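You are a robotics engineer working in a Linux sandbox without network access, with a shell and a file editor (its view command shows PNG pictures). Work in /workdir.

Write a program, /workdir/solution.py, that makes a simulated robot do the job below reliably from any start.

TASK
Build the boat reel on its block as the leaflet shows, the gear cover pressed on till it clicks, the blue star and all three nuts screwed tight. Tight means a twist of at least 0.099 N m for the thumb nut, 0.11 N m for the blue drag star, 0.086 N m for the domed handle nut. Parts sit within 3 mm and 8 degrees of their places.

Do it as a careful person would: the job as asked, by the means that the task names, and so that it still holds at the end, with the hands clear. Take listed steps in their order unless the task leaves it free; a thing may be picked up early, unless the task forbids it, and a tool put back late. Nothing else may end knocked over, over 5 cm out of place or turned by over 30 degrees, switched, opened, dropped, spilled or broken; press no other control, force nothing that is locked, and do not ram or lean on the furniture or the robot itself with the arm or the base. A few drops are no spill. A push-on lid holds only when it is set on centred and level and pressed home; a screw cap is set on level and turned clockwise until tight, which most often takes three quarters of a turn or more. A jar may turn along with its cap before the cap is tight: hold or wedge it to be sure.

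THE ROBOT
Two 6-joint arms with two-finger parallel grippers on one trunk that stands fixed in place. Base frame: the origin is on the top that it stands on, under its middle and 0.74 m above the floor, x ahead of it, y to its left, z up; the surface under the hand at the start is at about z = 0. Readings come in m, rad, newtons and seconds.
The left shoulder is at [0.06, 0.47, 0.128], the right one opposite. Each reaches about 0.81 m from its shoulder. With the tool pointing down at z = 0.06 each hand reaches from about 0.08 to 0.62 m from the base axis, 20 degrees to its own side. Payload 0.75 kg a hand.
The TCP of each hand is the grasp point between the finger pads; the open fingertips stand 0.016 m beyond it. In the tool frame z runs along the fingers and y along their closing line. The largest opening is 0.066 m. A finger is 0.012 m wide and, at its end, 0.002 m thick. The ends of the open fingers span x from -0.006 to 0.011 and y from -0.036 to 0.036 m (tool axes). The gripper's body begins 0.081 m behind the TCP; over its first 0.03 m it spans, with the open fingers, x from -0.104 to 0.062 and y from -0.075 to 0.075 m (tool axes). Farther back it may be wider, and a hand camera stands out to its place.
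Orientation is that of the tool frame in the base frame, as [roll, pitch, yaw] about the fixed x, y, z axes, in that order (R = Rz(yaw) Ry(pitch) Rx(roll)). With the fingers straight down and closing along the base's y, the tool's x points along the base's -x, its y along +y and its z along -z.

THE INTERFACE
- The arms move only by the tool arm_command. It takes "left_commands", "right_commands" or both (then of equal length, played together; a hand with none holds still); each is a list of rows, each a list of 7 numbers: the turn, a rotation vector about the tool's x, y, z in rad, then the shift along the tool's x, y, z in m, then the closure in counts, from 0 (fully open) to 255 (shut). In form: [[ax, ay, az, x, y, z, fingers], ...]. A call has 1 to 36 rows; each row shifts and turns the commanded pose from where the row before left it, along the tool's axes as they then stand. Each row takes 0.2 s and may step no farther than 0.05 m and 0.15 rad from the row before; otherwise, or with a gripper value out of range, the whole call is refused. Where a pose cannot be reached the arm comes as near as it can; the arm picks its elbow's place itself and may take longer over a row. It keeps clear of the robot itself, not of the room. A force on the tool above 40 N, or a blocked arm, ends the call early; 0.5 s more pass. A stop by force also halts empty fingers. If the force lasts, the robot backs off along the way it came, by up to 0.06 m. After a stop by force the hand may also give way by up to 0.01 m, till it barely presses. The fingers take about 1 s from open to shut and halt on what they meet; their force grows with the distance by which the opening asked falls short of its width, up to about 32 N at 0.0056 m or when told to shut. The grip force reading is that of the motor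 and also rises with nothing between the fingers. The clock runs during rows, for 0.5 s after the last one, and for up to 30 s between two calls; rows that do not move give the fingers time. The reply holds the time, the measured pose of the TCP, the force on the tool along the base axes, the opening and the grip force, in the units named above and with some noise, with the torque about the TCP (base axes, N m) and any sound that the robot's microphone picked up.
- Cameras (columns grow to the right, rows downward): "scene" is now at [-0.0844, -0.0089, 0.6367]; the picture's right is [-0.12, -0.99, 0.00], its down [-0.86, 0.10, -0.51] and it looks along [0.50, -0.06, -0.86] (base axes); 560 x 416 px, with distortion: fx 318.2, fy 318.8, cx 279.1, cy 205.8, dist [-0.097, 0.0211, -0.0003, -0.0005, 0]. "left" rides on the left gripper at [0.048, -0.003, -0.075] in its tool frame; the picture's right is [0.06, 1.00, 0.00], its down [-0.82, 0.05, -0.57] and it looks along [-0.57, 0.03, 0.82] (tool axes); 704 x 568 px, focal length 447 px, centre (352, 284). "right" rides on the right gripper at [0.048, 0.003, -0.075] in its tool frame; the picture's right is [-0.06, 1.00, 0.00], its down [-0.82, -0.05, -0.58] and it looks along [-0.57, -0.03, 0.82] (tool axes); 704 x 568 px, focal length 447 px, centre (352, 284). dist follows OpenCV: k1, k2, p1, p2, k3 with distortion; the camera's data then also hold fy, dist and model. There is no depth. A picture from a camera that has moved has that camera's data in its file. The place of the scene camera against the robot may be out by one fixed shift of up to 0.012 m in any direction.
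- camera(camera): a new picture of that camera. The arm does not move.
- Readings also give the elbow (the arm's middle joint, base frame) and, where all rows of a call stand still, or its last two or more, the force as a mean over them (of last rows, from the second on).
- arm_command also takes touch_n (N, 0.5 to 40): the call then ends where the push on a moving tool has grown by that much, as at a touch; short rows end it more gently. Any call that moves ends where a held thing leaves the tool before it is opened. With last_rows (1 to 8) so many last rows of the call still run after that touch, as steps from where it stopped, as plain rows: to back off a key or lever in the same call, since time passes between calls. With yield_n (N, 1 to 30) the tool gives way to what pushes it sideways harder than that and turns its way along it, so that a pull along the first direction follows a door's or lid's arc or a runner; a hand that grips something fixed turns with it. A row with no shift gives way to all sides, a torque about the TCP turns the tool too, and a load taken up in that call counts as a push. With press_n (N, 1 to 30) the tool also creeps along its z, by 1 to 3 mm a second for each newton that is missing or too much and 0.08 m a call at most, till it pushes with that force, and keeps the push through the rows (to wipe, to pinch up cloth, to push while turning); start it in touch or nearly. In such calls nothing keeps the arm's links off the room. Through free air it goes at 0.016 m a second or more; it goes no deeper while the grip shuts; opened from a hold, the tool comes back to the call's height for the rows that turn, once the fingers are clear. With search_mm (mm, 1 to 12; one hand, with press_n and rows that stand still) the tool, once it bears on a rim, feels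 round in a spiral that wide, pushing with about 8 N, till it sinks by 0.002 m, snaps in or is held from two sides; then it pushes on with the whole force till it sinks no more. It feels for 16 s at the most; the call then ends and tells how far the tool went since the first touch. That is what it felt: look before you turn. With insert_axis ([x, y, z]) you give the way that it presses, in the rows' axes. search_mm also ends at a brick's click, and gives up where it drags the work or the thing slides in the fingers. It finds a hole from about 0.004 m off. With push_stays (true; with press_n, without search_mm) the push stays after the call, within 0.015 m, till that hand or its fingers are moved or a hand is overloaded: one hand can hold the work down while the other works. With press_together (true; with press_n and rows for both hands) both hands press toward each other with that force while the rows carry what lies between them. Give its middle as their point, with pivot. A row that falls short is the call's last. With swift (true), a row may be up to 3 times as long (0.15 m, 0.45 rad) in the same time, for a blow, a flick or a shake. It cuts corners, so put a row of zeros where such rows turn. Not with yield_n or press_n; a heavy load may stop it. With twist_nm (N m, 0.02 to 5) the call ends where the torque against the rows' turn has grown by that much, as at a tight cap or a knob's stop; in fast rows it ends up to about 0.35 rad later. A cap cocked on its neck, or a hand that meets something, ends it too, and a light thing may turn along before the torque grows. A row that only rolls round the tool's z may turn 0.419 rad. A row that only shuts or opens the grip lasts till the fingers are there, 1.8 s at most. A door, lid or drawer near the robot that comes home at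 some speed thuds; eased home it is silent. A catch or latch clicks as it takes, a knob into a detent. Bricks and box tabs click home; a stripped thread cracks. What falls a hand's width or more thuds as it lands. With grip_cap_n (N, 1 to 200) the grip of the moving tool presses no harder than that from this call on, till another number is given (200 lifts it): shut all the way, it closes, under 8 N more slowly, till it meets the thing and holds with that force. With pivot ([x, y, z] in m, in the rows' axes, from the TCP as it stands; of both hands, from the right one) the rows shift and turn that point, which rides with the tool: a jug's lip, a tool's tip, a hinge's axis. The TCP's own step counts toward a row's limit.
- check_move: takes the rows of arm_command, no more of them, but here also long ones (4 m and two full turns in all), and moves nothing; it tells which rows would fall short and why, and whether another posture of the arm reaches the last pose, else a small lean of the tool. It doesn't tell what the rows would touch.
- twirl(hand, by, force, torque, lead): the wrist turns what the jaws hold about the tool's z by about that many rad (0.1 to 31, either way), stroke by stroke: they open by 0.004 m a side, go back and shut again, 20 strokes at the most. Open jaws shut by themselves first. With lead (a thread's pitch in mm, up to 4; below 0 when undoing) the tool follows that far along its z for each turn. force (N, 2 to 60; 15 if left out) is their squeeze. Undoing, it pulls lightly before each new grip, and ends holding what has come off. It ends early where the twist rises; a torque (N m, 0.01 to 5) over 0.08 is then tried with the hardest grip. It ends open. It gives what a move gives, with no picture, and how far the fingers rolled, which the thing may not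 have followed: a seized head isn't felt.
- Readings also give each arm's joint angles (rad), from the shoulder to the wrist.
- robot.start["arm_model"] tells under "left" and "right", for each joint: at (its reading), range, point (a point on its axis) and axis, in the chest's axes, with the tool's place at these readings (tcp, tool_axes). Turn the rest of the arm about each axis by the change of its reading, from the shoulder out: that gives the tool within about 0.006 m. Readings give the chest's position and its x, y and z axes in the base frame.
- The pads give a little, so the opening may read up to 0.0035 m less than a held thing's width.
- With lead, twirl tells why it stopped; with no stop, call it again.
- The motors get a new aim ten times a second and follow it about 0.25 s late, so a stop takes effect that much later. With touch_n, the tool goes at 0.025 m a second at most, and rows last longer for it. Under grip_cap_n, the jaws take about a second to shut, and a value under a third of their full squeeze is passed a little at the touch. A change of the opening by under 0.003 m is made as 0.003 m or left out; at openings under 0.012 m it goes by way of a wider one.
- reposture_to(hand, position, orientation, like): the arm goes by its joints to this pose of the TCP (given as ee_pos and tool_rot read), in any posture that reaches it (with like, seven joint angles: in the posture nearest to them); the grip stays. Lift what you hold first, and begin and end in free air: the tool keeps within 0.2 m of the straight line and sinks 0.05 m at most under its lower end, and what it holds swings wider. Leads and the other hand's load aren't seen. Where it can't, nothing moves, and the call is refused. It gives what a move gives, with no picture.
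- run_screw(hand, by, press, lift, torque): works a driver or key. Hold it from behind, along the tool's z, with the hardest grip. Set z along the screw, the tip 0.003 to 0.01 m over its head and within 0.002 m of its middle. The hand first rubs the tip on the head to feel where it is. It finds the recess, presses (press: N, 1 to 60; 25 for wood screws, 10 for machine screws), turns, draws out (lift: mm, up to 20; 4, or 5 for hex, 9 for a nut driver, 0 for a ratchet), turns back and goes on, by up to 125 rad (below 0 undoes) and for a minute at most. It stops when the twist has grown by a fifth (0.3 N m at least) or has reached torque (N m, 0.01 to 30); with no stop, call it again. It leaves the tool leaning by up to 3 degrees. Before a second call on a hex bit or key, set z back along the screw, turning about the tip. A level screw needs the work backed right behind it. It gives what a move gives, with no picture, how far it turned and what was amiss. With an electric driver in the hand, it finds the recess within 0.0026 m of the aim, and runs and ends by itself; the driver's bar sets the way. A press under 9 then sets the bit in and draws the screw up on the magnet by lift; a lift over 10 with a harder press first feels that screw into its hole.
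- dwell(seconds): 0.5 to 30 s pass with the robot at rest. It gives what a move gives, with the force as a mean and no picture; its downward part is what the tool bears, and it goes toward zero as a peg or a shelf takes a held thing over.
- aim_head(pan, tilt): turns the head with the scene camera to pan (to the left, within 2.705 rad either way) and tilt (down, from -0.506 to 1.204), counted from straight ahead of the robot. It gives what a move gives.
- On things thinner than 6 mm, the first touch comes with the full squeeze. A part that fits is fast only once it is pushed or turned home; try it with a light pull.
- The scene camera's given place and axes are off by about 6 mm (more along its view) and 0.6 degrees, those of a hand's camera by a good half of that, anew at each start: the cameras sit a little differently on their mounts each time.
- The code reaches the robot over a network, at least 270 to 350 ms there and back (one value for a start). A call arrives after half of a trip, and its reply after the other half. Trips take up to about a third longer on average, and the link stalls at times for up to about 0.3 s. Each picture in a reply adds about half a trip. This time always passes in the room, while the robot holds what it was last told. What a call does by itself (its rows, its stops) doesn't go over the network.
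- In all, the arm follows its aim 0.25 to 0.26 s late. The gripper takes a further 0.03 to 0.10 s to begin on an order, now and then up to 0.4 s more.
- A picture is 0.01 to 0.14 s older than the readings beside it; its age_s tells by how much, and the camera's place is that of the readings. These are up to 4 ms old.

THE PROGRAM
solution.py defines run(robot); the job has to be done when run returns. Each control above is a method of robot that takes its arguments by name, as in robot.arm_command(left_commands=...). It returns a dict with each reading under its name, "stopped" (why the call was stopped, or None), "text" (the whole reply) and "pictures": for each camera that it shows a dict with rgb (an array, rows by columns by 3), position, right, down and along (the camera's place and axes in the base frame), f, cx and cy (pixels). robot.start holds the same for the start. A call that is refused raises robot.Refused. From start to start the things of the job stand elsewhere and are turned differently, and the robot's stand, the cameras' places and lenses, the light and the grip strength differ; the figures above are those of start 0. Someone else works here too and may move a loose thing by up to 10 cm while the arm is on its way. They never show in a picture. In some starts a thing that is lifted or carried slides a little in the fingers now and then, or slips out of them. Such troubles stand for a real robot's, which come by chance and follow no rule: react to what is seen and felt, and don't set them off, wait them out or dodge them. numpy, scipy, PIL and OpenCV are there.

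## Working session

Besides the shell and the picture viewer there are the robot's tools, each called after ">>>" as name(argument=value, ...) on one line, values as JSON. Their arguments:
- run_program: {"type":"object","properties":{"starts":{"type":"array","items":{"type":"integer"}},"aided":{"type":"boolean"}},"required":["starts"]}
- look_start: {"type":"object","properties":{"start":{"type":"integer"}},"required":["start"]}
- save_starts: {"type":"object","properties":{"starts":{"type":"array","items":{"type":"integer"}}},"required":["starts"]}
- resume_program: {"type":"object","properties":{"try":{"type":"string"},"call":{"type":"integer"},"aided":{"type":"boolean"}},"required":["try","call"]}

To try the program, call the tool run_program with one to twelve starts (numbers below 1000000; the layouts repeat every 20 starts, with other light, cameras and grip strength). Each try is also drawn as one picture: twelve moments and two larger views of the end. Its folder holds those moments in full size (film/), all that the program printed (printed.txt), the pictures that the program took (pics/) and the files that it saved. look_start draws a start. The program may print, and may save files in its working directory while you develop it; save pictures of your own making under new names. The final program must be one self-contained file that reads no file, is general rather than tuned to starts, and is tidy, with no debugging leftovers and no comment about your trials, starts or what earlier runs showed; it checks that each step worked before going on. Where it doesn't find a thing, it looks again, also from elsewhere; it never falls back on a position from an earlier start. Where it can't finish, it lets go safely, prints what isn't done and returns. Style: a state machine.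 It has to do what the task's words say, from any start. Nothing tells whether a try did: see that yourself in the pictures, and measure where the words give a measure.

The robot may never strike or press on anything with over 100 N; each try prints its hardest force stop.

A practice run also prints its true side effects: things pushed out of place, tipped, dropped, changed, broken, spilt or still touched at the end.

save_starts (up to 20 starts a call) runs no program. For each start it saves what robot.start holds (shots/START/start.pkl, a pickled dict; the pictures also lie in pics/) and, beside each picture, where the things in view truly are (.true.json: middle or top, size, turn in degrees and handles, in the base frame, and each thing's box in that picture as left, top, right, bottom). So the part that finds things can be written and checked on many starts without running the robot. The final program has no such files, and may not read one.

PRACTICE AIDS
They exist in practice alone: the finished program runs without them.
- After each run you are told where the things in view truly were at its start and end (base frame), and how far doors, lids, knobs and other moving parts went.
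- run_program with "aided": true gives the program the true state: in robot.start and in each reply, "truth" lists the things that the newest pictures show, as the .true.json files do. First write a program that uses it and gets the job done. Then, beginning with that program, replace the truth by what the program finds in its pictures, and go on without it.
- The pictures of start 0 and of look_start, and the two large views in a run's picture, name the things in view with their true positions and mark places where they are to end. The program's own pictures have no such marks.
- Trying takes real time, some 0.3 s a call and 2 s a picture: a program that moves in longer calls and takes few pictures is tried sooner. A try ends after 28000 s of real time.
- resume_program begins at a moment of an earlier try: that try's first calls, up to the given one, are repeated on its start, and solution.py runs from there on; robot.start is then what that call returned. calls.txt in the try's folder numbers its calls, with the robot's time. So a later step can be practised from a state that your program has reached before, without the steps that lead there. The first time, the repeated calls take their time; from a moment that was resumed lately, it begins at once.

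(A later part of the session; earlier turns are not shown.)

>>> run_program(starts=[0,1,2,3,4,6,7,8,10,12,14,19], aided=true)

```text
start 0: the program crashed; ended at 15 s after 10 calls; force stops 0; side effects: none; picture: runs/029_start0/film.png
truly, at the start (base frame, m): spool with yellow line middle [0.159, 0.206, 0.034], turned 8.0 degrees; side plate middle [0.29, 0.128, 0.053], turned -90.0 degrees; steel pinion middle [0.379, -0.131, 0.021], turned 68.0 degrees; brass main gear middle [0.38, 0.12, 0.019], turned -90.0 degrees; black drag disc middle [0.375, 0.035, 0.023], turned -90.0 degrees; steel drag disc middle [0.375, -0.05, 0.023], turned -90.0 degrees; brass spacer sleeve middle [0.324, -0.324, 0.022], turned -74.0 degrees; crank handle middle [0.37, -0.2, 0.034], turned -90.0 degrees; thumb nut middle [0.305, 0.257, 0.008], turned -80.0 degrees; thumb nut middle [0.265, 0.275, 0.008], turned -56.0 degrees; black gear cover middle [0.267, -0.337, 0.021], turned -90.0 degrees; blue drag star middle [0.19, -0.246, 0.026], turned -90.0 degrees; domed handle nut middle [0.1, -0.223, 0.007], turned -4.0 degrees; boat reel frame middle [0.23, -0.058, 0.061], turned -90.0 degrees; boat reel board middle [0.29, -0.05, 0.013], turned -90.0 degrees; boat reel leaflet middle [0.56, -0.033, 0.133], turned -88.0 degrees
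truly, at the end (base frame, m): spool with yellow line middle [0.159, 0.206, 0.034], turned 8.0 degrees; side plate middle [0.29, 0.128, 0.053], turned -90.0 degrees; steel pinion middle [0.379, -0.131, 0.021], turned 68.0 degrees; brass main gear middle [0.38, 0.12, 0.019], turned -90.0 degrees; black drag disc middle [0.375, 0.035, 0.023], turned -90.0 degrees; steel drag disc middle [0.375, -0.05, 0.023], turned -90.0 degrees; brass spacer sleeve middle [0.324, -0.324, 0.022], turned -74.0 degrees; crank handle middle [0.37, -0.2, 0.034], turned -90.0 degrees; thumb nut middle [0.305, 0.257, 0.008], turned -80.0 degrees; thumb nut middle [0.265, 0.275, 0.008], turned -56.0 degrees; black gear cover middle [0.267, -0.337, 0.021], turned -90.0 degrees; blue drag star middle [0.19, -0.246, 0.026], turned -90.0 degrees; domed handle nut middle [0.1, -0.223, 0.007], turned -4.0 degrees

start 1: the program ran to its end; ended at 144 s after 59 calls; force stops 0; side effects: none; picture: runs/029_start1/film.png
truly, at the start (base frame, m): spool with yellow line middle [0.269, 0.352, 0.026], turned 131.0 degrees; side plate middle [0.29, 0.228, 0.053], turned -90.0 degrees; steel pinion middle [0.339, 0.032, 0.021], turned 171.0 degrees; brass main gear middle [0.38, 0.22, 0.019], turned -90.0 degrees; black drag disc middle [0.375, 0.135, 0.023], turned -90.0 degrees; steel drag disc middle [0.375, 0.05, 0.023], turned -90.0 degrees; brass spacer sleeve middle [0.238, -0.244, 0.008], turned 63.0 degrees; crank handle middle [0.37, -0.1, 0.034], turned -90.0 degrees; thumb nut middle [0.336, 0.335, 0.007], turned 180.0 degrees; thumb nut middle [0.435, 0.295, 0.022], turned -167.0 degrees; black gear cover middle [0.375, -0.216, 0.025], turned 93.0 degrees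; blue drag star middle [0.19, -0.146, 0.026], turned -90.0 degrees; domed handle nut middle [0.3, -0.248, 0.007], turned 158.0 degrees; boat reel frame middle [0.23, 0.042, 0.061], turned -90.0 degrees; boat reel board middle [0.29, 0.05, 0.013], turned -90.0 degrees; boat reel leaflet middle [0.565, 0.049, 0.133], turned -88.0 degrees
truly, at the end (base frame, m): spool with yellow line middle [0.269, 0.352, 0.026], turned 131.0 degrees; side plate middle [0.29, 0.228, 0.053], turned -90.0 degrees; steel pinion middle [0.339, 0.032, 0.021], turned 171.0 degrees; brass main gear middle [0.38, 0.22, 0.019], turned -90.0 degrees; black drag disc middle [0.375, 0.135, 0.023], turned -90.0 degrees; steel drag disc middle [0.375, 0.05, 0.023], turned -90.0 degrees; brass spacer sleeve middle [0.238, -0.244, 0.008], turned 63.0 degrees; crank handle middle [0.37, -0.1, 0.034], turned -90.0 degrees; thumb nut middle [0.336, 0.335, 0.007], turned 180.0 degrees; thumb nut middle [0.435, 0.295, 0.022], turned -167.0 degrees; black gear cover middle [0.375, -0.216, 0.025], turned 93.0 degrees; blue drag star middle [0.19, -0.146, 0.026], turned -90.0 degrees; domed handle nut middle [0.3, -0.248, 0.007], turned 158.0 degrees; boat reel frame middle [0.23, 0.042, 0.061], turned -90.0 degrees; boat reel board middle [0.29, 0.05, 0.013], turned -90.0 degrees

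start 2: the program ran to its end; ended at 137 s after 59 calls; force stops 0; side effects: none; picture: runs/029_start2/film.png
truly, at the start (base frame, m): spool with yellow line middle [0.113, 0.278, 0.026], turned -108.0 degrees; side plate middle [0.29, 0.178, 0.053], turned -90.0 degrees; steel pinion middle [0.356, -0.069, 0.021], turned -148.0 degrees; brass main gear middle [0.38, 0.17, 0.019], turned -90.0 degrees; black drag disc middle [0.375, 0.085, 0.023], turned -90.0 degrees; steel drag disc middle [0.375, 0.0, 0.023], turned -90.0 degrees; brass spacer sleeve middle [0.303, -0.262, 0.022], turned -141.0 degrees; crank handle middle [0.37, -0.15, 0.034], turned -90.0 degrees; thumb nut middle [0.234, 0.274, 0.022], turned -179.0 degrees; thumb nut middle [0.423, 0.152, 0.022], turned -40.0 degrees; black gear cover middle [0.213, -0.305, 0.011], turned 161.0 degrees; blue drag star middle [0.19, -0.196, 0.026], turned -90.0 degrees; domed handle nut middle [0.122, -0.196, 0.007], turned 45.0 degrees; boat reel frame middle [0.23, -0.008, 0.061], turned -90.0 degrees; boat reel board middle [0.29, 0.0, 0.013], turned -90.0 degrees; boat reel leaflet middle [0.572, 0.016, 0.133], turned -89.0 degrees
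truly, at the end (base frame, m): spool with yellow line middle [0.113, 0.278, 0.026], turned -108.0 degrees; side plate middle [0.29, 0.178, 0.053], turned -90.0 degrees; steel pinion middle [0.356, -0.069, 0.021], turned -148.0 degrees; brass main gear middle [0.38, 0.17, 0.019], turned -90.0 degrees; black drag disc middle [0.375, 0.085, 0.023], turned -90.0 degrees; steel drag disc middle [0.375, 0.0, 0.023], turned -90.0 degrees; brass spacer sleeve middle [0.303, -0.262, 0.022], turned -141.0 degrees; crank handle middle [0.37, -0.15, 0.034], turned -90.0 degrees; thumb nut middle [0.234, 0.274, 0.022], turned -179.0 degrees; thumb nut middle [0.423, 0.152, 0.022], turned -40.0 degrees; black gear cover middle [0.213, -0.305, 0.011], turned 161.0 degrees; blue drag star middle [0.19, -0.196, 0.026], turned -90.0 degrees; domed handle nut middle [0.122, -0.196, 0.007], turned 45.0 degrees; boat reel frame middle [0.23, -0.008, 0.061], turned -90.0 degrees; boat reel board middle [0.29, 0.0, 0.013], turned -90.0 degrees

start 3: the program ran to its end; ended at 138 s after 59 calls; force stops 0; side effects: none; picture: runs/029_start3/film.png
truly, at the start (base frame, m): spool with yellow line middle [0.141, 0.334, 0.02], turned 88.0 degrees; side plate middle [0.24, 0.178, 0.053], turned -90.0 degrees; steel pinion middle [0.3, 0.049, 0.021], turned 58.0 degrees; brass main gear middle [0.33, 0.17, 0.019], turned -90.0 degrees; black drag disc middle [0.325, 0.085, 0.023], turned -90.0 degrees; steel drag disc middle [0.325, 0.0, 0.023], turned -90.0 degrees; brass spacer sleeve middle [0.169, 0.085, 0.022], turned 119.0 degrees; crank handle middle [0.32, -0.15, 0.034], turned -90.0 degrees; thumb nut middle [0.072, -0.122, 0.008], turned -120.0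 degrees; thumb nut middle [0.12, 0.303, 0.008], turned -149.0 degrees; black gear cover middle [0.263, -0.303, 0.018], turned 103.0 degrees; blue drag star middle [0.14, -0.196, 0.026], turned -90.0 degrees; domed handle nut middle [0.093, -0.078, 0.021], turned -177.0 degrees; boat reel leaflet middle [0.518, -0.056, 0.133], turned -93.0 degrees
truly, at the end (base frame, m): spool with yellow line middle [0.141, 0.334, 0.02], turned 88.0 degrees; side plate middle [0.24, 0.178, 0.053], turned -90.0 degrees; steel pinion middle [0.3, 0.049, 0.021], turned 58.0 degrees; brass main gear middle [0.33, 0.17, 0.019], turned -90.0 degrees; black drag disc middle [0.325, 0.085, 0.023], turned -90.0 degrees; steel drag disc middle [0.325, 0.0, 0.023], turned -90.0 degrees; brass spacer sleeve middle [0.169, 0.085, 0.022], turned 119.0 degrees; crank handle middle [0.32, -0.15, 0.034], turned -90.0 degrees; thumb nut middle [0.072, -0.122, 0.008], turned -120.0 degrees; thumb nut middle [0.12, 0.303, 0.008], turned -149.0 degrees; black gear cover middle [0.263, -0.303, 0.018], turned 103.0 degrees; blue drag star middle [0.14, -0.196, 0.026], turned -90.0 degrees; domed handle nut middle [0.093, -0.078, 0.021], turned -177.0 degrees; boat reel frame middle [0.18, -0.008, 0.061], turned -90.0 degrees; boat reel board middle [0.24, 0.0, 0.013], turned -90.0 degrees; boat reel leaflet middle [0.518, -0.056, 0.133], turned -93.0 degrees

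start 4: the program crashed; ended at 14 s after 10 calls; force stops 0; side effects: none; picture: runs/029_start4/film.png
truly, at the start (base frame, m): spool with yellow line middle [0.062, 0.232, 0.02], turned 111.0 degrees; side plate middle [0.24, 0.178, 0.053], turned -90.0 degrees; steel pinion middle [0.362, 0.102, 0.021], turned 124.0 degrees; brass main gear middle [0.33, 0.17, 0.019], turned -90.0 degrees; black drag disc middle [0.325, 0.085, 0.023], turned -90.0 degrees; steel drag disc middle [0.325, 0.0, 0.023], turned -90.0 degrees; brass spacer sleeve middle [0.095, 0.15, 0.022], turned -58.0 degrees; crank handle middle [0.32, -0.15, 0.034], turned -90.0 degrees; thumb nut middle [0.21, 0.321, 0.008], turned 101.0 degrees; thumb nut middle [0.423, 0.04, 0.008], turned 64.0 degrees; black gear cover middle [0.171, -0.283, 0.022], turned 62.0 degrees; blue drag star middle [0.14, -0.196, 0.026], turned -90.0 degrees; domed handle nut middle [0.091, -0.026, 0.021], turned -139.0 degrees
truly, at the end (base frame, m): spool with yellow line middle [0.062, 0.232, 0.02], turned 111.0 degrees; side plate middle [0.24, 0.178, 0.053], turned -90.0 degrees; steel pinion middle [0.362, 0.102, 0.021], turned 124.0 degrees; brass main gear middle [0.33, 0.17, 0.019], turned -90.0 degrees; black drag disc middle [0.325, 0.085, 0.023], turned -90.0 degrees; steel drag disc middle [0.325, 0.0, 0.023], turned -90.0 degrees; brass spacer sleeve middle [0.095, 0.15, 0.022], turned -58.0 degrees; crank handle middle [0.32, -0.15, 0.034], turned -90.0 degrees; thumb nut middle [0.21, 0.321, 0.008], turned 101.0 degrees; thumb nut middle [0.423, 0.04, 0.008], turned 64.0 degrees; black gear cover middle [0.171, -0.283, 0.022], turned 62.0 degrees; blue drag star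 middle [0.14, -0.196, 0.026], turned -90.0 degrees; domed handle nut middle [0.091, -0.026, 0.021], turned -139.0 degrees

start 6: the program ran to its end; ended at 140 s after 59 calls; force stops 0; side effects: none; picture: runs/029_start6/film.png
truly, at the start (base frame, m): spool with yellow line middle [0.145, 0.175, 0.034], turned -90.0 degrees; side plate middle [0.24, 0.228, 0.053], turned -90.0 degrees; steel pinion middle [0.285, 0.107, 0.021], turned 125.0 degrees; brass main gear middle [0.33, 0.22, 0.019], turned -90.0 degrees; black drag disc middle [0.325, 0.135, 0.023], turned -90.0 degrees; steel drag disc middle [0.325, 0.05, 0.023], turned -90.0 degrees; brass spacer sleeve middle [0.267, -0.246, 0.008], turned 61.0 degrees; crank handle middle [0.32, -0.1, 0.034], turned -90.0 degrees; thumb nut middle [0.276, 0.309, 0.022], turned 153.0 degrees; thumb nut middle [0.08, 0.319, 0.007], turned -88.0 degrees; black gear cover middle [0.061, -0.182, 0.018], turned 175.0 degrees; blue drag star middle [0.14, -0.146, 0.026], turned -90.0 degrees; domed handle nut middle [0.213, -0.237, 0.007], turned -130.0 degrees; boat reel leaflet middle [0.51, -0.001, 0.133], turned -90.0 degrees; boat reel board middle [0.24, 0.05, 0.013], turned -90.0 degrees; boat reel frame middle [0.18, 0.042, 0.061], turned -90.0 degrees
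truly, at the end (base frame, m): spool with yellow line middle [0.145, 0.175, 0.034], turned -90.0 degrees; side plate middle [0.24, 0.228, 0.053], turned -90.0 degrees; steel pinion middle [0.285, 0.107, 0.021], turned 125.0 degrees; brass main gear middle [0.33, 0.22, 0.019], turned -90.0 degrees; black drag disc middle [0.325, 0.135, 0.023], turned -90.0 degrees; steel drag disc middle [0.325, 0.05, 0.023], turned -90.0 degrees; brass spacer sleeve middle [0.267, -0.246, 0.008], turned 61.0 degrees; crank handle middle [0.32, -0.1, 0.034], turned -90.0 degrees; thumb nut middle [0.276, 0.309, 0.022], turned 153.0 degrees; thumb nut middle [0.08, 0.319, 0.007], turned -88.0 degrees; black gear cover middle [0.061, -0.182, 0.018], turned 175.0 degrees; blue drag star middle [0.14, -0.146, 0.026], turned -90.0 degrees; domed handle nut middle [0.213, -0.237, 0.007], turned -130.0 degrees; boat reel frame middle [0.18, 0.042, 0.061], turned -90.0 degrees; boat reel board middle [0.24, 0.05, 0.013], turned -90.0 degrees; boat reel leaflet middle [0.51, -0.001, 0.133], turned -90.0 degrees

start 7: the program ran to its end; ended at 135 s after 59 calls; force stops 0; side effects: none; picture: runs/029_start7/film.png
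truly, at the start (base frame, m): spool with yellow line middle [0.111, 0.158, 0.034], turned 142.0 degrees; side plate middle [0.24, 0.178, 0.053], turned -90.0 degrees; steel pinion middle [0.289, 0.037, 0.021], turned -51.0 degrees; brass main gear middle [0.33, 0.17, 0.019], turned -90.0 degrees; black drag disc middle [0.325, 0.085, 0.023], turned -90.0 degrees; steel drag disc middle [0.325, 0.0, 0.023], turned -90.0 degrees; brass spacer sleeve middle [0.085, -0.285, 0.007], turned -27.0 degrees; crank handle middle [0.32, -0.15, 0.034], turned -90.0 degrees; thumb nut middle [0.338, 0.249, 0.022], turned -150.0 degrees; thumb nut middle [0.074, 0.272, 0.008], turned -29.0 degrees; black gear cover middle [0.277, -0.295, 0.019], turned -40.0 degrees; blue drag star middle [0.14, -0.196, 0.026], turned -90.0 degrees; domed handle nut middle [0.219, -0.137, 0.021], turned -18.0 degrees; boat reel leaflet middle [0.518, 0.056, 0.133], turned -94.0 degrees; boat reel board middle [0.24, 0.0, 0.013], turned -90.0 degrees; boat reel frame middle [0.18, -0.008, 0.061], turned -90.0 degrees
truly, at the end (base frame, m): spool with yellow line middle [0.111, 0.158, 0.034], turned 142.0 degrees; side plate middle [0.24, 0.178, 0.053], turned -90.0 degrees; steel pinion middle [0.289, 0.037, 0.021], turned -51.0 degrees; brass main gear middle [0.33, 0.17, 0.019], turned -90.0 degrees; black drag disc middle [0.325, 0.085, 0.023], turned -90.0 degrees; steel drag disc middle [0.325, 0.0, 0.023], turned -90.0 degrees; brass spacer sleeve middle [0.085, -0.285, 0.007], turned -27.0 degrees; crank handle middle [0.32, -0.15, 0.034], turned -90.0 degrees; thumb nut middle [0.338, 0.249, 0.022], turned -150.0 degrees; thumb nut middle [0.074, 0.272, 0.008], turned -29.0 degrees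; black gear cover middle [0.277, -0.295, 0.019], turned -40.0 degrees; blue drag star middle [0.14, -0.196, 0.026], turned -90.0 degrees; domed handle nut middle [0.219, -0.137, 0.021], turned -18.0 degrees; boat reel frame middle [0.18, -0.008, 0.061], turned -90.0 degrees; boat reel board middle [0.24, 0.0, 0.013], turned -90.0 degrees

start 8: the program ran to its end; ended at 140 s after 59 calls; force stops 0; side effects: none; picture: runs/029_start8/film.png
truly, at the start (base frame, m): spool with yellow line middle [0.045, -0.122, 0.02], turned 92.0 degrees; side plate middle [0.24, 0.228, 0.053], turned -90.0 degrees; steel pinion middle [0.255, 0.15, 0.021], turned -90.0 degrees; brass main gear middle [0.33, 0.22, 0.019], turned -90.0 degrees; black drag disc middle [0.325, 0.135, 0.023], turned -90.0 degrees; steel drag disc middle [0.325, 0.05, 0.023], turned -90.0 degrees; brass spacer sleeve middle [0.114, -0.195, 0.022], turned 120.0 degrees; crank handle middle [0.32, -0.1, 0.034], turned -90.0 degrees; thumb nut middle [0.366, 0.102, 0.022], turned -37.0 degrees; thumb nut middle [0.059, 0.273, 0.008], turned 66.0 degrees; black gear cover middle [0.374, -0.132, 0.025], turned -85.0 degrees; blue drag star middle [0.14, -0.146, 0.026], turned -90.0 degrees; domed handle nut middle [0.248, -0.115, 0.021], turned -156.0 degrees; boat reel leaflet middle [0.52, 0.047, 0.133], turned -89.0 degrees; boat reel board middle [0.24, 0.05, 0.013], turned -90.0 degrees; boat reel frame middle [0.18, 0.042, 0.061], turned -90.0 degrees
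truly, at the end (base frame, m): spool with yellow line middle [0.045, -0.122, 0.02], turned 92.0 degrees; side plate middle [0.24, 0.228, 0.053], turned -90.0 degrees; steel pinion middle [0.255, 0.15, 0.021], turned -90.0 degrees; brass main gear middle [0.33, 0.22, 0.019], turned -90.0 degrees; black drag disc middle [0.325, 0.135, 0.023], turned -90.0 degrees; steel drag disc middle [0.325, 0.05, 0.023], turned -90.0 degrees; brass spacer sleeve middle [0.114, -0.195, 0.022], turned 120.0 degrees; crank handle middle [0.32, -0.1, 0.034], turned -90.0 degrees; thumb nut middle [0.366, 0.102, 0.022], turned -37.0 degrees; thumb nut middle [0.059, 0.273, 0.008], turned 66.0 degrees; black gear cover middle [0.374, -0.132, 0.025], turned -85.0 degrees; blue drag star middle [0.14, -0.146, 0.026], turned -90.0 degrees; domed handle nut middle [0.248, -0.115, 0.021], turned -156.0 degrees; boat reel frame middle [0.18, 0.042, 0.061], turned -90.0 degrees; boat reel board middle [0.24, 0.05, 0.013], turned -90.0 degrees

start 10: the program ran to its end; ended at 140 s after 59 calls; force stops 0; side effects: none; picture: runs/029_start10/film.png
truly, at the start (base frame, m): spool with yellow line middle [0.108, 0.193, 0.034], turned -117.0 degrees; side plate middle [0.24, 0.228, 0.053], turned -90.0 degrees; steel pinion middle [0.365, -0.026, 0.021], turned -38.0 degrees; brass main gear middle [0.33, 0.22, 0.019], turned -90.0 degrees; black drag disc middle [0.325, 0.135, 0.023], turned -90.0 degrees; steel drag disc middle [0.325, 0.05, 0.023], turned -90.0 degrees; brass spacer sleeve middle [0.094, -0.049, 0.022], turned -100.0 degrees; crank handle middle [0.32, -0.1, 0.034], turned -90.0 degrees; thumb nut middle [0.249, 0.348, 0.007], turned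 -180.0 degrees; thumb nut middle [0.371, 0.153, 0.022], turned -162.0 degrees; black gear cover middle [0.12, -0.241, 0.02], turned 43.0 degrees; blue drag star middle [0.14, -0.146, 0.026], turned -90.0 degrees; domed handle nut middle [0.226, -0.098, 0.021], turned 46.0 degrees; boat reel frame middle [0.18, 0.042, 0.061], turned -90.0 degrees; boat reel board middle [0.24, 0.05, 0.013], turned -90.0 degrees; boat reel leaflet middle [0.51, 0.025, 0.133], turned -88.0 degrees
truly, at the end (base frame, m): spool with yellow line middle [0.108, 0.193, 0.034], turned -117.0 degrees; side plate middle [0.24, 0.228, 0.053], turned -90.0 degrees; brass main gear middle [0.33, 0.22, 0.019], turned -90.0 degrees; black drag disc middle [0.325, 0.135, 0.023], turned -90.0 degrees; steel drag disc middle [0.325, 0.05, 0.023], turned -90.0 degrees; brass spacer sleeve middle [0.094, -0.049, 0.022], turned -100.0 degrees; crank handle middle [0.32, -0.1, 0.034], turned -90.0 degrees; thumb nut middle [0.249, 0.348, 0.007], turned -180.0 degrees; thumb nut middle [0.371, 0.153, 0.022], turned -162.0 degrees; black gear cover middle [0.12, -0.241, 0.02], turned 43.0 degrees; blue drag star middle [0.14, -0.146, 0.026], turned -90.0 degrees; domed handle nut middle [0.226, -0.098, 0.021], turned 46.0 degrees; boat reel frame middle [0.18, 0.042, 0.061], turned -90.0 degrees; boat reel board middle [0.24, 0.05, 0.013], turned -90.0 degrees

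start 12: the program ran to its end; ended at 143 s after 59 calls; force stops 0; side effects: none; picture: runs/029_start12/film.png
truly, at the start (base frame, m): spool with yellow line middle [0.124, 0.303, 0.02], turned 165.0 degrees; side plate middle [0.24, 0.178, 0.053], turned -90.0 degrees; steel pinion middle [0.266, 0.012, 0.021], turned 18.0 degrees; brass main gear middle [0.33, 0.17, 0.019], turned -90.0 degrees; black drag disc middle [0.325, 0.085, 0.023], turned -90.0 degrees; steel drag disc middle [0.325, 0.0, 0.023], turned -90.0 degrees; brass spacer sleeve middle [0.366, -0.224, 0.022], turned -129.0 degrees; crank handle middle [0.32, -0.15, 0.034], turned -90.0 degrees; thumb nut middle [0.246, 0.286, 0.007], turned 0.0 degrees; thumb nut middle [0.335, 0.218, 0.022], turned -2.0 degrees; black gear cover middle [0.257, -0.287, 0.021], turned 90.0 degrees; blue drag star middle [0.14, -0.196, 0.026], turned -90.0 degrees; domed handle nut middle [0.162, -0.292, 0.007], turned -4.0 degrees; boat reel leaflet middle [0.521, -0.061, 0.133], turned -87.0 degrees; boat reel board middle [0.24, 0.0, 0.013], turned -90.0 degrees; boat reel frame middle [0.18, -0.008, 0.061], turned -90.0 degrees
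truly, at the end (base frame, m): spool with yellow line middle [0.124, 0.303, 0.02], turned 165.0 degrees; side plate middle [0.24, 0.178, 0.053], turned -90.0 degrees; steel pinion middle [0.266, 0.012, 0.021], turned 18.0 degrees; brass main gear middle [0.33, 0.17, 0.019], turned -90.0 degrees; black drag disc middle [0.325, 0.085, 0.023], turned -90.0 degrees; steel drag disc middle [0.325, 0.0, 0.023], turned -90.0 degrees; brass spacer sleeve middle [0.366, -0.224, 0.022], turned -129.0 degrees; crank handle middle [0.32, -0.15, 0.034], turned -90.0 degrees; thumb nut middle [0.246, 0.286, 0.007], turned 0.0 degrees; thumb nut middle [0.335, 0.218, 0.022], turned -2.0 degrees; black gear cover middle [0.257, -0.287, 0.021], turned 90.0 degrees; blue drag star middle [0.14, -0.196, 0.026], turned -90.0 degrees; domed handle nut middle [0.162, -0.292, 0.007], turned -4.0 degrees; boat reel frame middle [0.18, -0.008, 0.061], turned -90.0 degrees; boat reel board middle [0.24, 0.0, 0.013], turned -90.0 degrees; boat reel leaflet middle [0.521, -0.061, 0.133], turned -87.0 degrees

start 14: the program ran to its end; ended at 141 s after 59 calls; force stops 0; side effects: none; picture: runs/029_start14/film.png
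truly, at the start (base frame, m): spool with yellow line middle [0.259, 0.352, 0.026], turned 162.0 degrees; side plate middle [0.24, 0.228, 0.053], turned -90.0 degrees; steel pinion middle [0.308, 0.093, 0.021], turned -72.0 degrees; brass main gear middle [0.33, 0.22, 0.019], turned -90.0 degrees; black drag disc middle [0.325, 0.135, 0.023], turned -90.0 degrees; steel drag disc middle [0.325, 0.05, 0.023], turned -90.0 degrees; brass spacer sleeve middle [0.162, 0.138, 0.022], turned -105.0 degrees; crank handle middle [0.32, -0.1, 0.034], turned -90.0 degrees; thumb nut middle [0.061, 0.295, 0.008], turned -4.0 degrees; thumb nut middle [0.383, 0.299, 0.022], turned -67.0 degrees; black gear cover middle [0.149, -0.27, 0.011], turned 58.0 degrees; blue drag star middle [0.14, -0.146, 0.026], turned -90.0 degrees; domed handle nut middle [0.303, -0.219, 0.021], turned 135.0 degrees; boat reel frame middle [0.18, 0.042, 0.061], turned -90.0 degrees; boat reel board middle [0.24, 0.05, 0.013], turned -90.0 degrees
truly, at the end (base frame, m): spool with yellow line middle [0.259, 0.352, 0.026], turned 162.0 degrees; side plate middle [0.24, 0.228, 0.053], turned -90.0 degrees; steel pinion middle [0.308, 0.093, 0.021], turned -72.0 degrees; brass main gear middle [0.33, 0.22, 0.019], turned -90.0 degrees; black drag disc middle [0.325, 0.135, 0.023], turned -90.0 degrees; steel drag disc middle [0.325, 0.05, 0.023], turned -90.0 degrees; brass spacer sleeve middle [0.162, 0.138, 0.022], turned -105.0 degrees; crank handle middle [0.32, -0.1, 0.034], turned -90.0 degrees; thumb nut middle [0.061, 0.295, 0.008], turned -4.0 degrees; thumb nut middle [0.383, 0.299, 0.022], turned -67.0 degrees; black gear cover middle [0.149, -0.27, 0.011], turned 58.0 degrees;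 blue drag star middle [0.14, -0.146, 0.026], turned -90.0 degrees; domed handle nut middle [0.303, -0.219, 0.021], turned 135.0 degrees; boat reel frame middle [0.18, 0.042, 0.061], turned -90.0 degrees; boat reel board middle [0.24, 0.05, 0.013], turned -90.0 degrees

start 19: the program ran to its end; ended at 139 s after 59 calls; force stops 0; side effects: none; picture: runs/029_start19/film.png
truly, at the start (base frame, m): spool with yellow line middle [0.459, 0.234, 0.034], turned -146.0 degrees; side plate middle [0.34, 0.178, 0.053], turned -90.0 degrees; steel pinion middle [0.42, -0.06, 0.021], turned 94.0 degrees; brass main gear middle [0.43, 0.17, 0.019], turned -90.0 degrees; black drag disc middle [0.425, 0.085, 0.023], turned -90.0 degrees; steel drag disc middle [0.425, 0.0, 0.023], turned -90.0 degrees; brass spacer sleeve middle [0.194, -0.065, 0.022], turned 0.0 degrees; crank handle middle [0.42, -0.15, 0.034], turned -90.0 degrees; thumb nut middle [0.314, 0.304, 0.008], turned 124.0 degrees; thumb nut middle [0.18, 0.164, 0.007], turned -90.0 degrees; black gear cover middle [0.388, -0.302, 0.018], turned 98.0 degrees; blue drag star middle [0.24, -0.196, 0.026], turned -90.0 degrees; domed handle nut middle [0.284, -0.14, 0.021], turned -158.0 degrees; boat reel frame middle [0.28, -0.008, 0.061], turned -90.0 degrees; boat reel board middle [0.34, 0.0, 0.013], turned -90.0 degrees; boat reel leaflet middle [0.61, -0.006, 0.133], turned -90.0 degrees
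truly, at the end (base frame, m): spool with yellow line middle [0.459, 0.234, 0.034], turned -146.0 degrees; side plate middle [0.34, 0.178, 0.053], turned -90.0 degrees; steel pinion middle [0.42, -0.06, 0.021], turned 94.0 degrees; brass main gear middle [0.43, 0.17, 0.019], turned -90.0 degrees; black drag disc middle [0.425, 0.085, 0.023], turned -90.0 degrees; steel drag disc middle [0.425, 0.0, 0.023], turned -90.0 degrees; brass spacer sleeve middle [0.194, -0.065, 0.022], turned 0.0 degrees; crank handle middle [0.42, -0.15, 0.034], turned -90.0 degrees; thumb nut middle [0.314, 0.304, 0.008], turned 124.0 degrees; thumb nut middle [0.18, 0.164, 0.007], turned -90.0 degrees; black gear cover middle [0.388, -0.302, 0.018], turned 98.0 degrees; blue drag star middle [0.24, -0.196, 0.026], turned -90.0 degrees; domed handle nut middle [0.284, -0.14, 0.021], turned -158.0 degrees; boat reel frame middle [0.28, -0.008, 0.061], turned -90.0 degrees; boat reel board middle [0.34, 0.0, 0.013], turned -90.0 degrees
```

```bash
cd /workdir; tail -qn1 runs/029*/log.txt; cat runs/029_start0/log.txt; ls -l --time-style=full-iso runs/029*/survey.pkl | cut -c35-
```

```text
lib.Trouble: the board is not to be seen
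real 134.69089078903198 cpu 4.739875584
real 129.6417019367218 cpu 4.881624615
real 131.92603135108948 cpu 4.667635394
real 129.8225646018982 cpu 4.518589697
real 129.0106964111328 cpu 4.788526729
real 127.35394263267517 cpu 4.923159304
real 128.55457305908203 cpu 4.68024099
lib.Trouble: the board is not to be seen
real 129.43177556991577 cpu 4.655082479
real 129.29484796524048 cpu 4.563554215
real 135.23568534851074 cpu 4.730115395
Traceback (most recent call last):
  File "solution.py", line 7, in run
    lib.job(harness.Recorder(robot))
    ~~~~~~~^^^^^^^^^^^^^^^^^^^^^^^^^
  File "<string>", line 2, in job
  File "/workdir/src/60_cell.py", line 64, in find_board
    raise Trouble("the board is not to be seen")
lib.Trouble: the board is not to be seen
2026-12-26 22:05:50.641456374 +0000 runs/029_start1/survey.pkl
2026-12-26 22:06:01.109455904 +0000 runs/029_start10/survey.pkl
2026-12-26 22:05:47.497456515 +0000 runs/029_start12/survey.pkl
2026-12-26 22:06:05.929455687 +0000 runs/029_start14/survey.pkl
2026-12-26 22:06:23.289454908 +0000 runs/029_start19/survey.pkl
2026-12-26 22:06:19.914276439 +0000 runs/029_start2/survey.pkl
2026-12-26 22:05:43.845456679 +0000 runs/029_start3/survey.pkl
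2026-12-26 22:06:18.293455132 +0000 runs/029_start6/survey.pkl
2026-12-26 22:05:44.305456659 +0000 runs/029_start7/survey.pkl
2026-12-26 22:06:30.125454601 +0000 runs/029_start8/survey.pkl
```

```bash
cd /workdir && ls -la . src dev tools && wc -l src/*.py dev/*.py
```

```text
.:
total 44
drwxr-xr-x 10 agent agent 4096 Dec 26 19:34 .
drwxr-xr-x 22 root  root  4096 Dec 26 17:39 ..
drwxr-xr-x  2 agent agent 4096 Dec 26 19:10 ck
drwxr-xr-x  3 agent agent 4096 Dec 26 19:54 dev
drwxr-xr-x  2 agent agent 4096 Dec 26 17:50 pics
drwxr-xr-x 49 agent agent 4096 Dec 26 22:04 runs
drwxr-xr-x 22 agent agent 4096 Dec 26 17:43 shots
-rw-r--r--  1 agent agent  284 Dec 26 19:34 solution.py
drwxr-xr-x  2 agent agent 4096 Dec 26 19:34 src
drwxr-xr-x  3 agent agent 4096 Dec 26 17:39 start0
drwxr-xr-x  2 agent agent 4096 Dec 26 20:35 tools

dev:
total 52236
drwxr-xr-x  3 agent agent     4096 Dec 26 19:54 .
drwxr-xr-x 10 agent agent     4096 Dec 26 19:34 ..
drwxr-xr-x  2 agent agent     4096 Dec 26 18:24 __pycache__
-rw-r--r--  1 agent agent     3311 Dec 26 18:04 ba.py
-rw-r--r--  1 agent agent 52926029 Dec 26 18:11 d1.pkl
-rw-r--r--  1 agent agent     8331 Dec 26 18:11 d2.pkl
-rw-r--r--  1 agent agent     8823 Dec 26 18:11 d3.pkl
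-rw-r--r--  1 agent agent   128179 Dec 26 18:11 d4.pkl
-rw-r--r--  1 agent agent    80273 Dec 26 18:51 d5.pkl
-rw-r--r--  1 agent agent    41328 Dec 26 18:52 d6.pkl
-rw-r--r--  1 agent agent      885 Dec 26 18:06 fit1.py
-rw-r--r--  1 agent agent     1401 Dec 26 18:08 fit2.py
-rw-r--r--  1 agent agent     2218 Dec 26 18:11 fit3.py
-rw-r--r--  1 agent agent     2612 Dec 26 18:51 fit5.py
-rw-r--r--  1 agent agent     1598 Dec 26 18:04 fit_fingers.py
-rw-r--r--  1 agent agent     1952 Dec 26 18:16 harness.py
-rw-r--r--  1 agent agent      989 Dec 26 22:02 job.py
-rw-r--r--  1 agent agent      987 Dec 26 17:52 kin.py
-rw-r--r--  1 agent agent     3359 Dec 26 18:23 lib.py
-rw-r--r--  1 agent agent     7110 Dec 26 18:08 model0.py
-rw-r--r--  1 agent agent     3884 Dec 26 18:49 model1.py
-rw-r--r--  1 agent agent   164433 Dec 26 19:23 reach.pkl
-rw-r--r--  1 agent agent      930 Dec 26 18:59 t1.py
-rw-r--r--  1 agent agent     1310 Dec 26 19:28 t2.py
-rw-r--r--  1 agent agent     1867 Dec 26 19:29 t3.py
-rw-r--r--  1 agent agent     2970 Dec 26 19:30 t_plan.py
-rw-r--r--  1 agent agent     1119 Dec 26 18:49 track.py
-rw-r--r--  1 agent agent     1042 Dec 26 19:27 truthpose.py
-rw-r--r--  1 agent agent      666 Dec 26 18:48 views.py
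-rw-r--r--  1 agent agent     1798 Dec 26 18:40 x1.py
-rw-r--r--  1 agent agent     5142 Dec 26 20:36 x2.py
-rw-r--r--  1 agent agent     1927 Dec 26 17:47 xlib.py

src:
total 112
drwxr-xr-x  2 agent agent  4096 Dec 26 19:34 .
drwxr-xr-x 10 agent agent  4096 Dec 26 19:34 ..
-rw-r--r--  1 agent agent   210 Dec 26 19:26 00_head.py
-rw-r--r--  1 agent agent  2360 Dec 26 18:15 10_geometry.py
-rw-r--r--  1 agent agent  6456 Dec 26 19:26 20_shapes.py
-rw-r--r--  1 agent agent  8370 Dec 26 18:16 30_vision.py
-rw-r--r--  1 agent agent  5594 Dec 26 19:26 35_parts.py
-rw-r--r--  1 agent agent  5992 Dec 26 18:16 40_belief.py
-rw-r--r--  1 agent agent 16440 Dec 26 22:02 50_arm.py
-rw-r--r--  1 agent agent  7141 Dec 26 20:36 52_kinds.py
-rw-r--r--  1 agent agent 12904 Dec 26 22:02 55_plan.py
-rw-r--r--  1 agent agent  6055 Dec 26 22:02 60_cell.py
-rw-r--r--  1 agent agent  7074 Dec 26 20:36 70_hand.py

tools:
total 24
drwxr-xr-x  2 agent agent 4096 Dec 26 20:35 .
drwxr-xr-x 10 agent agent 4096 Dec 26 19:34 ..
-rw-r--r--  1 agent agent  371 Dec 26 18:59 L.py
-rw-r--r--  1 agent agent  619 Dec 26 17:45 mont.py
-rw-r--r--  1 agent agent  681 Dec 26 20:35 rec.py
-rw-r--r--  1 agent agent  284 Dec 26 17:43 truth.py
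    11 src/00_head.py
    79 src/10_geometry.py
   121 src/20_shapes.py
   150 src/30_vision.py
   117 src/35_parts.py
   118 src/40_belief.py
   305 src/50_arm.py
   126 src/52_kinds.py
   219 src/55_plan.py
   130 src/60_cell.py
   171 src/70_hand.py
    59 dev/ba.py
    17 dev/fit1.py
    19 dev/fit2.py
    36 dev/fit3.py
    37 dev/fit5.py
    34 dev/fit_fingers.py
    45 dev/harness.py
    13 dev/job.py
    19 dev/kin.py
    49 dev/lib.py
   101 dev/model0.py
    42 dev/model1.py
    15 dev/t1.py
    24 dev/t2.py
    21 dev/t3.py
    40 dev/t_plan.py
    18 dev/track.py
    14 dev/truthpose.py
    11 dev/views.py
    31 dev/x1.py
    74 dev/x2.py
    37 dev/xlib.py
  2303 total
```

```bash
cd /workdir && cat src/00_head.py src/10_geometry.py src/20_shapes.py
```

```text
import itertools
import math

import cv2
import numpy as np
from scipy.ndimage import maximum_filter1d
from scipy.spatial.transform import Rotation

MM = 1e-3
DEG = math.pi / 180
UP = np.array([0.0, 0.0, 1.0])
# ---------------------------------------------------------------- geometry

def rot(vector):
    """Rotation matrix of a rotation vector."""
    return cv2.Rodrigues(np.asarray(vector, float))[0]


def rotvec(matrix):
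    return Rotation.from_matrix(matrix).as_rotvec()


def rot_x(angle):
    c, s = math.cos(angle), math.sin(angle)
    return np.array([[1, 0, 0], [0, c, -s], [0, s, c]])


def rot_y(angle):
    c, s = math.cos(angle), math.sin(angle)
    return np.array([[c, 0, s], [0, 1, 0], [-s, 0, c]])


def rot_z(angle):
    c, s = math.cos(angle), math.sin(angle)
    return np.array([[c, -s, 0], [s, c, 0], [0, 0, 1]])


def unit(vector):
    return vector / (np.linalg.norm(vector, axis=-1, keepdims=True) + 1e-12)


def wrap(angle, period=2 * math.pi):
    return (angle + period / 2) % period - period / 2


def turn_between(a, b):
    """The smallest rotation that takes direction a to direction b."""
    axis = np.cross(a, b)
    return rot(unit(axis) * math.atan2(np.linalg.norm(axis), np.dot(a, b)))


class Pose:
    """A rigid placement: position p and rotation matrix R."""

    def __init__(self, p=(0, 0, 0), R=None):
        self.p = np.array(p, float)
        self.R = np.eye(3) if R is None else np.array(R, float)

    def __mul__(self, other):
        return Pose(self.p + self.R @ other.p, self.R @ other.R)

    def __call__(self, points):
        return np.asarray(points, float) @ self.R.T + self.p

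    def inv(self):
        return Pose(-self.R.T @ self.p, self.R.T)

    def nudged(self, step):
        """Shifted by step[:3] and turned about its own origin by step[3:], in the outer axes."""
        return Pose(self.p + step[:3], rot(step[3:]) @ self.R)

    def shifted(self, shift):
        return Pose(self.p + shift, self.R)

    def minus(self, other):
        """The step with which other.nudged(step) is this pose."""
        return np.r_[self.p - other.p, rotvec(self.R @ other.R.T)]

    @property
    def yaw(self):
        return math.atan2(self.R[1, 0] - self.R[0, 1], self.R[0, 0] + self.R[1, 1])

    @property
    def tilt(self):
        return math.acos(np.clip(self.R[2, 2], -1, 1))


def twists_about(point, axes):
    """The twists (shift at the origin, turn) of shifts along the axes and turns about them at point."""
    return np.block([[axes, np.cross(point, axes.T).T], [np.zeros((3, 3)), axes]])
# ---------------------------------------------------------------- shapes of the things

ANY, BLUE, RED, BRASS, DARK, LIGHT = range(6)


def arc(cx, cy, radius, start=0.0, end=360.0, count=12):
    angles = np.radians(np.linspace(start, end, count))
    return np.c_[cx + radius * np.cos(angles), cy + radius * np.sin(angles)]


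def box(x0, x1, y0, y1):
    return np.array([[x0, y0], [x1, y0], [x1, y1], [x0, y1]], float)


class Shape:
    """Upright solids that hide things, and the edges to look for. Built in mm, kept in m.

    Each edge point has a tangent, a direction out of its face and a cue: the colour that is
    expected to fade in that direction.
    """

    def __init__(self):
        self.cylinders, self.prisms, self.flanks = [], [], []
        self.points, self.tangents, self.outward = (np.zeros((0, 3)) for _ in range(3))
        self.cues, self.weights = np.zeros(0, int), np.zeros(0)
        self.skin = np.zeros((0, 3))

    def _cover(self, corners, z0, z1):
        """Add points all over the surface of an upright solid."""
        low = np.floor(corners.min(axis=0)) - 1
        inside = np.zeros(np.ceil(corners.max(axis=0) - low).astype(int)[::-1] + 2, np.uint8)
        cv2.fillConvexPoly(inside, np.round(corners - low).astype(np.int32), 1)
        face, wall = (np.argwhere(mask)[:, ::-1] + low for mask in (inside, inside - cv2.erode(inside, None)))
        layers = [(face, z0), (face, z1)] + [(wall, z) for z in np.arange(z0 + 1.5, z1, 1.5)]
        self.skin = np.vstack([self.skin] + [np.c_[flat, np.full(len(flat), z)] * MM for flat, z in layers])

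    def _add(self, points, tangents, outward, cue, weight):
        self.points = np.vstack([self.points, points * MM])
        self.tangents = np.vstack([self.tangents, tangents])
        self.outward = np.vstack([self.outward, outward])
        self.cues = np.r_[self.cues, np.full(len(points), cue)]
        self.weights = np.r_[self.weights, np.full(len(points), weight)]
        return self

    def ring(self, cx, cy, radius, z, cue=ANY, count=24, hole=False, weight=1.0):
        angles = (np.arange(count) + 0.5) * 2 * math.pi / count
        out = np.c_[np.cos(angles), np.sin(angles), np.zeros(count)]
        return self._add(out * radius + [cx, cy, z], np.cross(UP, out), -out if hole else out, cue, weight)

    def outline(self, corners, z, cue=ANY, count=48, weight=1.0):
        """The edge of a counter-clockwise polygon at height z."""
        sides = np.roll(corners, -1, 0) - corners
        lengths = np.linalg.norm(sides, axis=1)
        ends = np.cumsum(lengths)
        along = (np.arange(count) + 0.5) * ends[-1] / count
        k = np.searchsorted(ends, along)
        tangents = np.c_[unit(sides[k]), np.zeros(count)]
        flat = corners[k] + tangents[:, :2] * (along - ends[k] + lengths[k])[:, None]
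        return self._add(np.c_[flat, np.full(count, z)], tangents, np.cross(tangents, UP), cue, weight)

    def segment(self, start, end, outward, cue=ANY, count=8, weight=1.0):
        start, end = np.array(start, float), np.array(end, float)
        points = start + (np.arange(count) + 0.5)[:, None] / count * (end - start)
        return self._add(points, np.tile(unit(end - start), (count, 1)), np.tile(outward, (count, 1)), cue, weight)

    def cylinder(self, cx, cy, radius, z0, z1, cue=ANY, flank=0, weight=1.0):
        """A solid cylinder, with so many edge points on each side of its silhouette."""
        self.cylinders.append(np.array([cx, cy, radius, z0, z1]) * MM)
        self._cover(arc(cx, cy, radius - 0.3, count=33), z0, z1)
        for z in z0 + (np.arange(flank) + 0.5) * (z1 - z0) / max(flank, 1):
            self.flanks.append([cx * MM, cy * MM, z * MM, radius * MM, cue, weight])
        return self

    def prism(self, corners, z0, z1):
        """A solid on a convex, counter-clockwise polygon."""
        sides = np.roll(corners, -1, 0) - corners
        keep = np.linalg.norm(sides, axis=1) > 1e-6
        normals = np.cross(np.c_[unit(sides[keep]), np.zeros(keep.sum())], UP)
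        offsets = np.sum(normals[:, :2] * corners[keep], axis=1)
        self.prisms.append((np.vstack([normals, UP, -UP]), np.r_[offsets, z1, -z0] * MM))
        self._cover(corners, z0, z1)
        return self

    def edges(self, eye):
        """Points, tangents, outward directions, cues and weights as seen from eye (own axes)."""
        parts = [(self.points, self.tangents, self.outward, self.cues, self.weights)]
        if self.flanks:
            f = np.array(self.flanks)
            toward = (eye - f[:, :3]) * [1, 1, 0]
            cos = np.clip(f[:, 3] / (np.linalg.norm(toward, axis=1) + 1e-9), 0, 1)[:, None]
            toward = unit(toward)
            for side in (1, -1):
                out = toward * cos + side * np.cross(UP, toward) * np.sqrt(1 - cos ** 2)
                parts.append((f[:, :3] + out * f[:, 3:4], np.tile(UP, (len(f), 1)), out,
                              f[:, 4].astype(int), f[:, 5] * (cos[:, 0] < 0.7)))
        return [np.concatenate(column) for column in zip(*parts)]

    def hides(self, eye, points, grow=0.0):
        """Which of the points lie behind the solids, seen from eye (all in own axes)."""
        hidden = np.zeros(len(points), bool)
        rays = points - eye
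        reach = 1 - (0.6 * MM + 3 * max(grow, 0)) / np.linalg.norm(rays, axis=1)
        grow -= 0.12 * MM
        rays = np.where(np.abs(rays) < 1e-9, 1e-9, rays)
        flat = rays[:, 0] ** 2 + rays[:, 1] ** 2
        for cx, cy, radius, z0, z1 in self.cylinders:
            ox, oy = eye[0] - cx, eye[1] - cy
            half = (ox * rays[:, 0] + oy * rays[:, 1]) / flat
            root = half ** 2 - (ox * ox + oy * oy - (radius + grow) ** 2) / flat
            width = np.sqrt(np.maximum(root, 0))
            a, b = (z0 - grow - eye[2]) / rays[:, 2], (z1 + grow - eye[2]) / rays[:, 2]
            enter = np.maximum(np.maximum(-half - width, np.minimum(a, b)), 0)
            leave = np.minimum(np.minimum(-half + width, np.maximum(a, b)), reach)
            hidden |= (root > 0) & (enter < leave)
        for normals, offsets in self.prisms:
            speed = rays @ normals.T
            speed = np.where(np.abs(speed) < 1e-12, 1e-12, speed)
            at = (offsets + grow - normals @ eye) / speed
            enter = np.where(speed < 0, at, 0).max(axis=1)
            hidden |= np.maximum(enter, 0) < np.minimum(np.where(speed > 0, at, 1).min(axis=1), reach)
        return hidden
```

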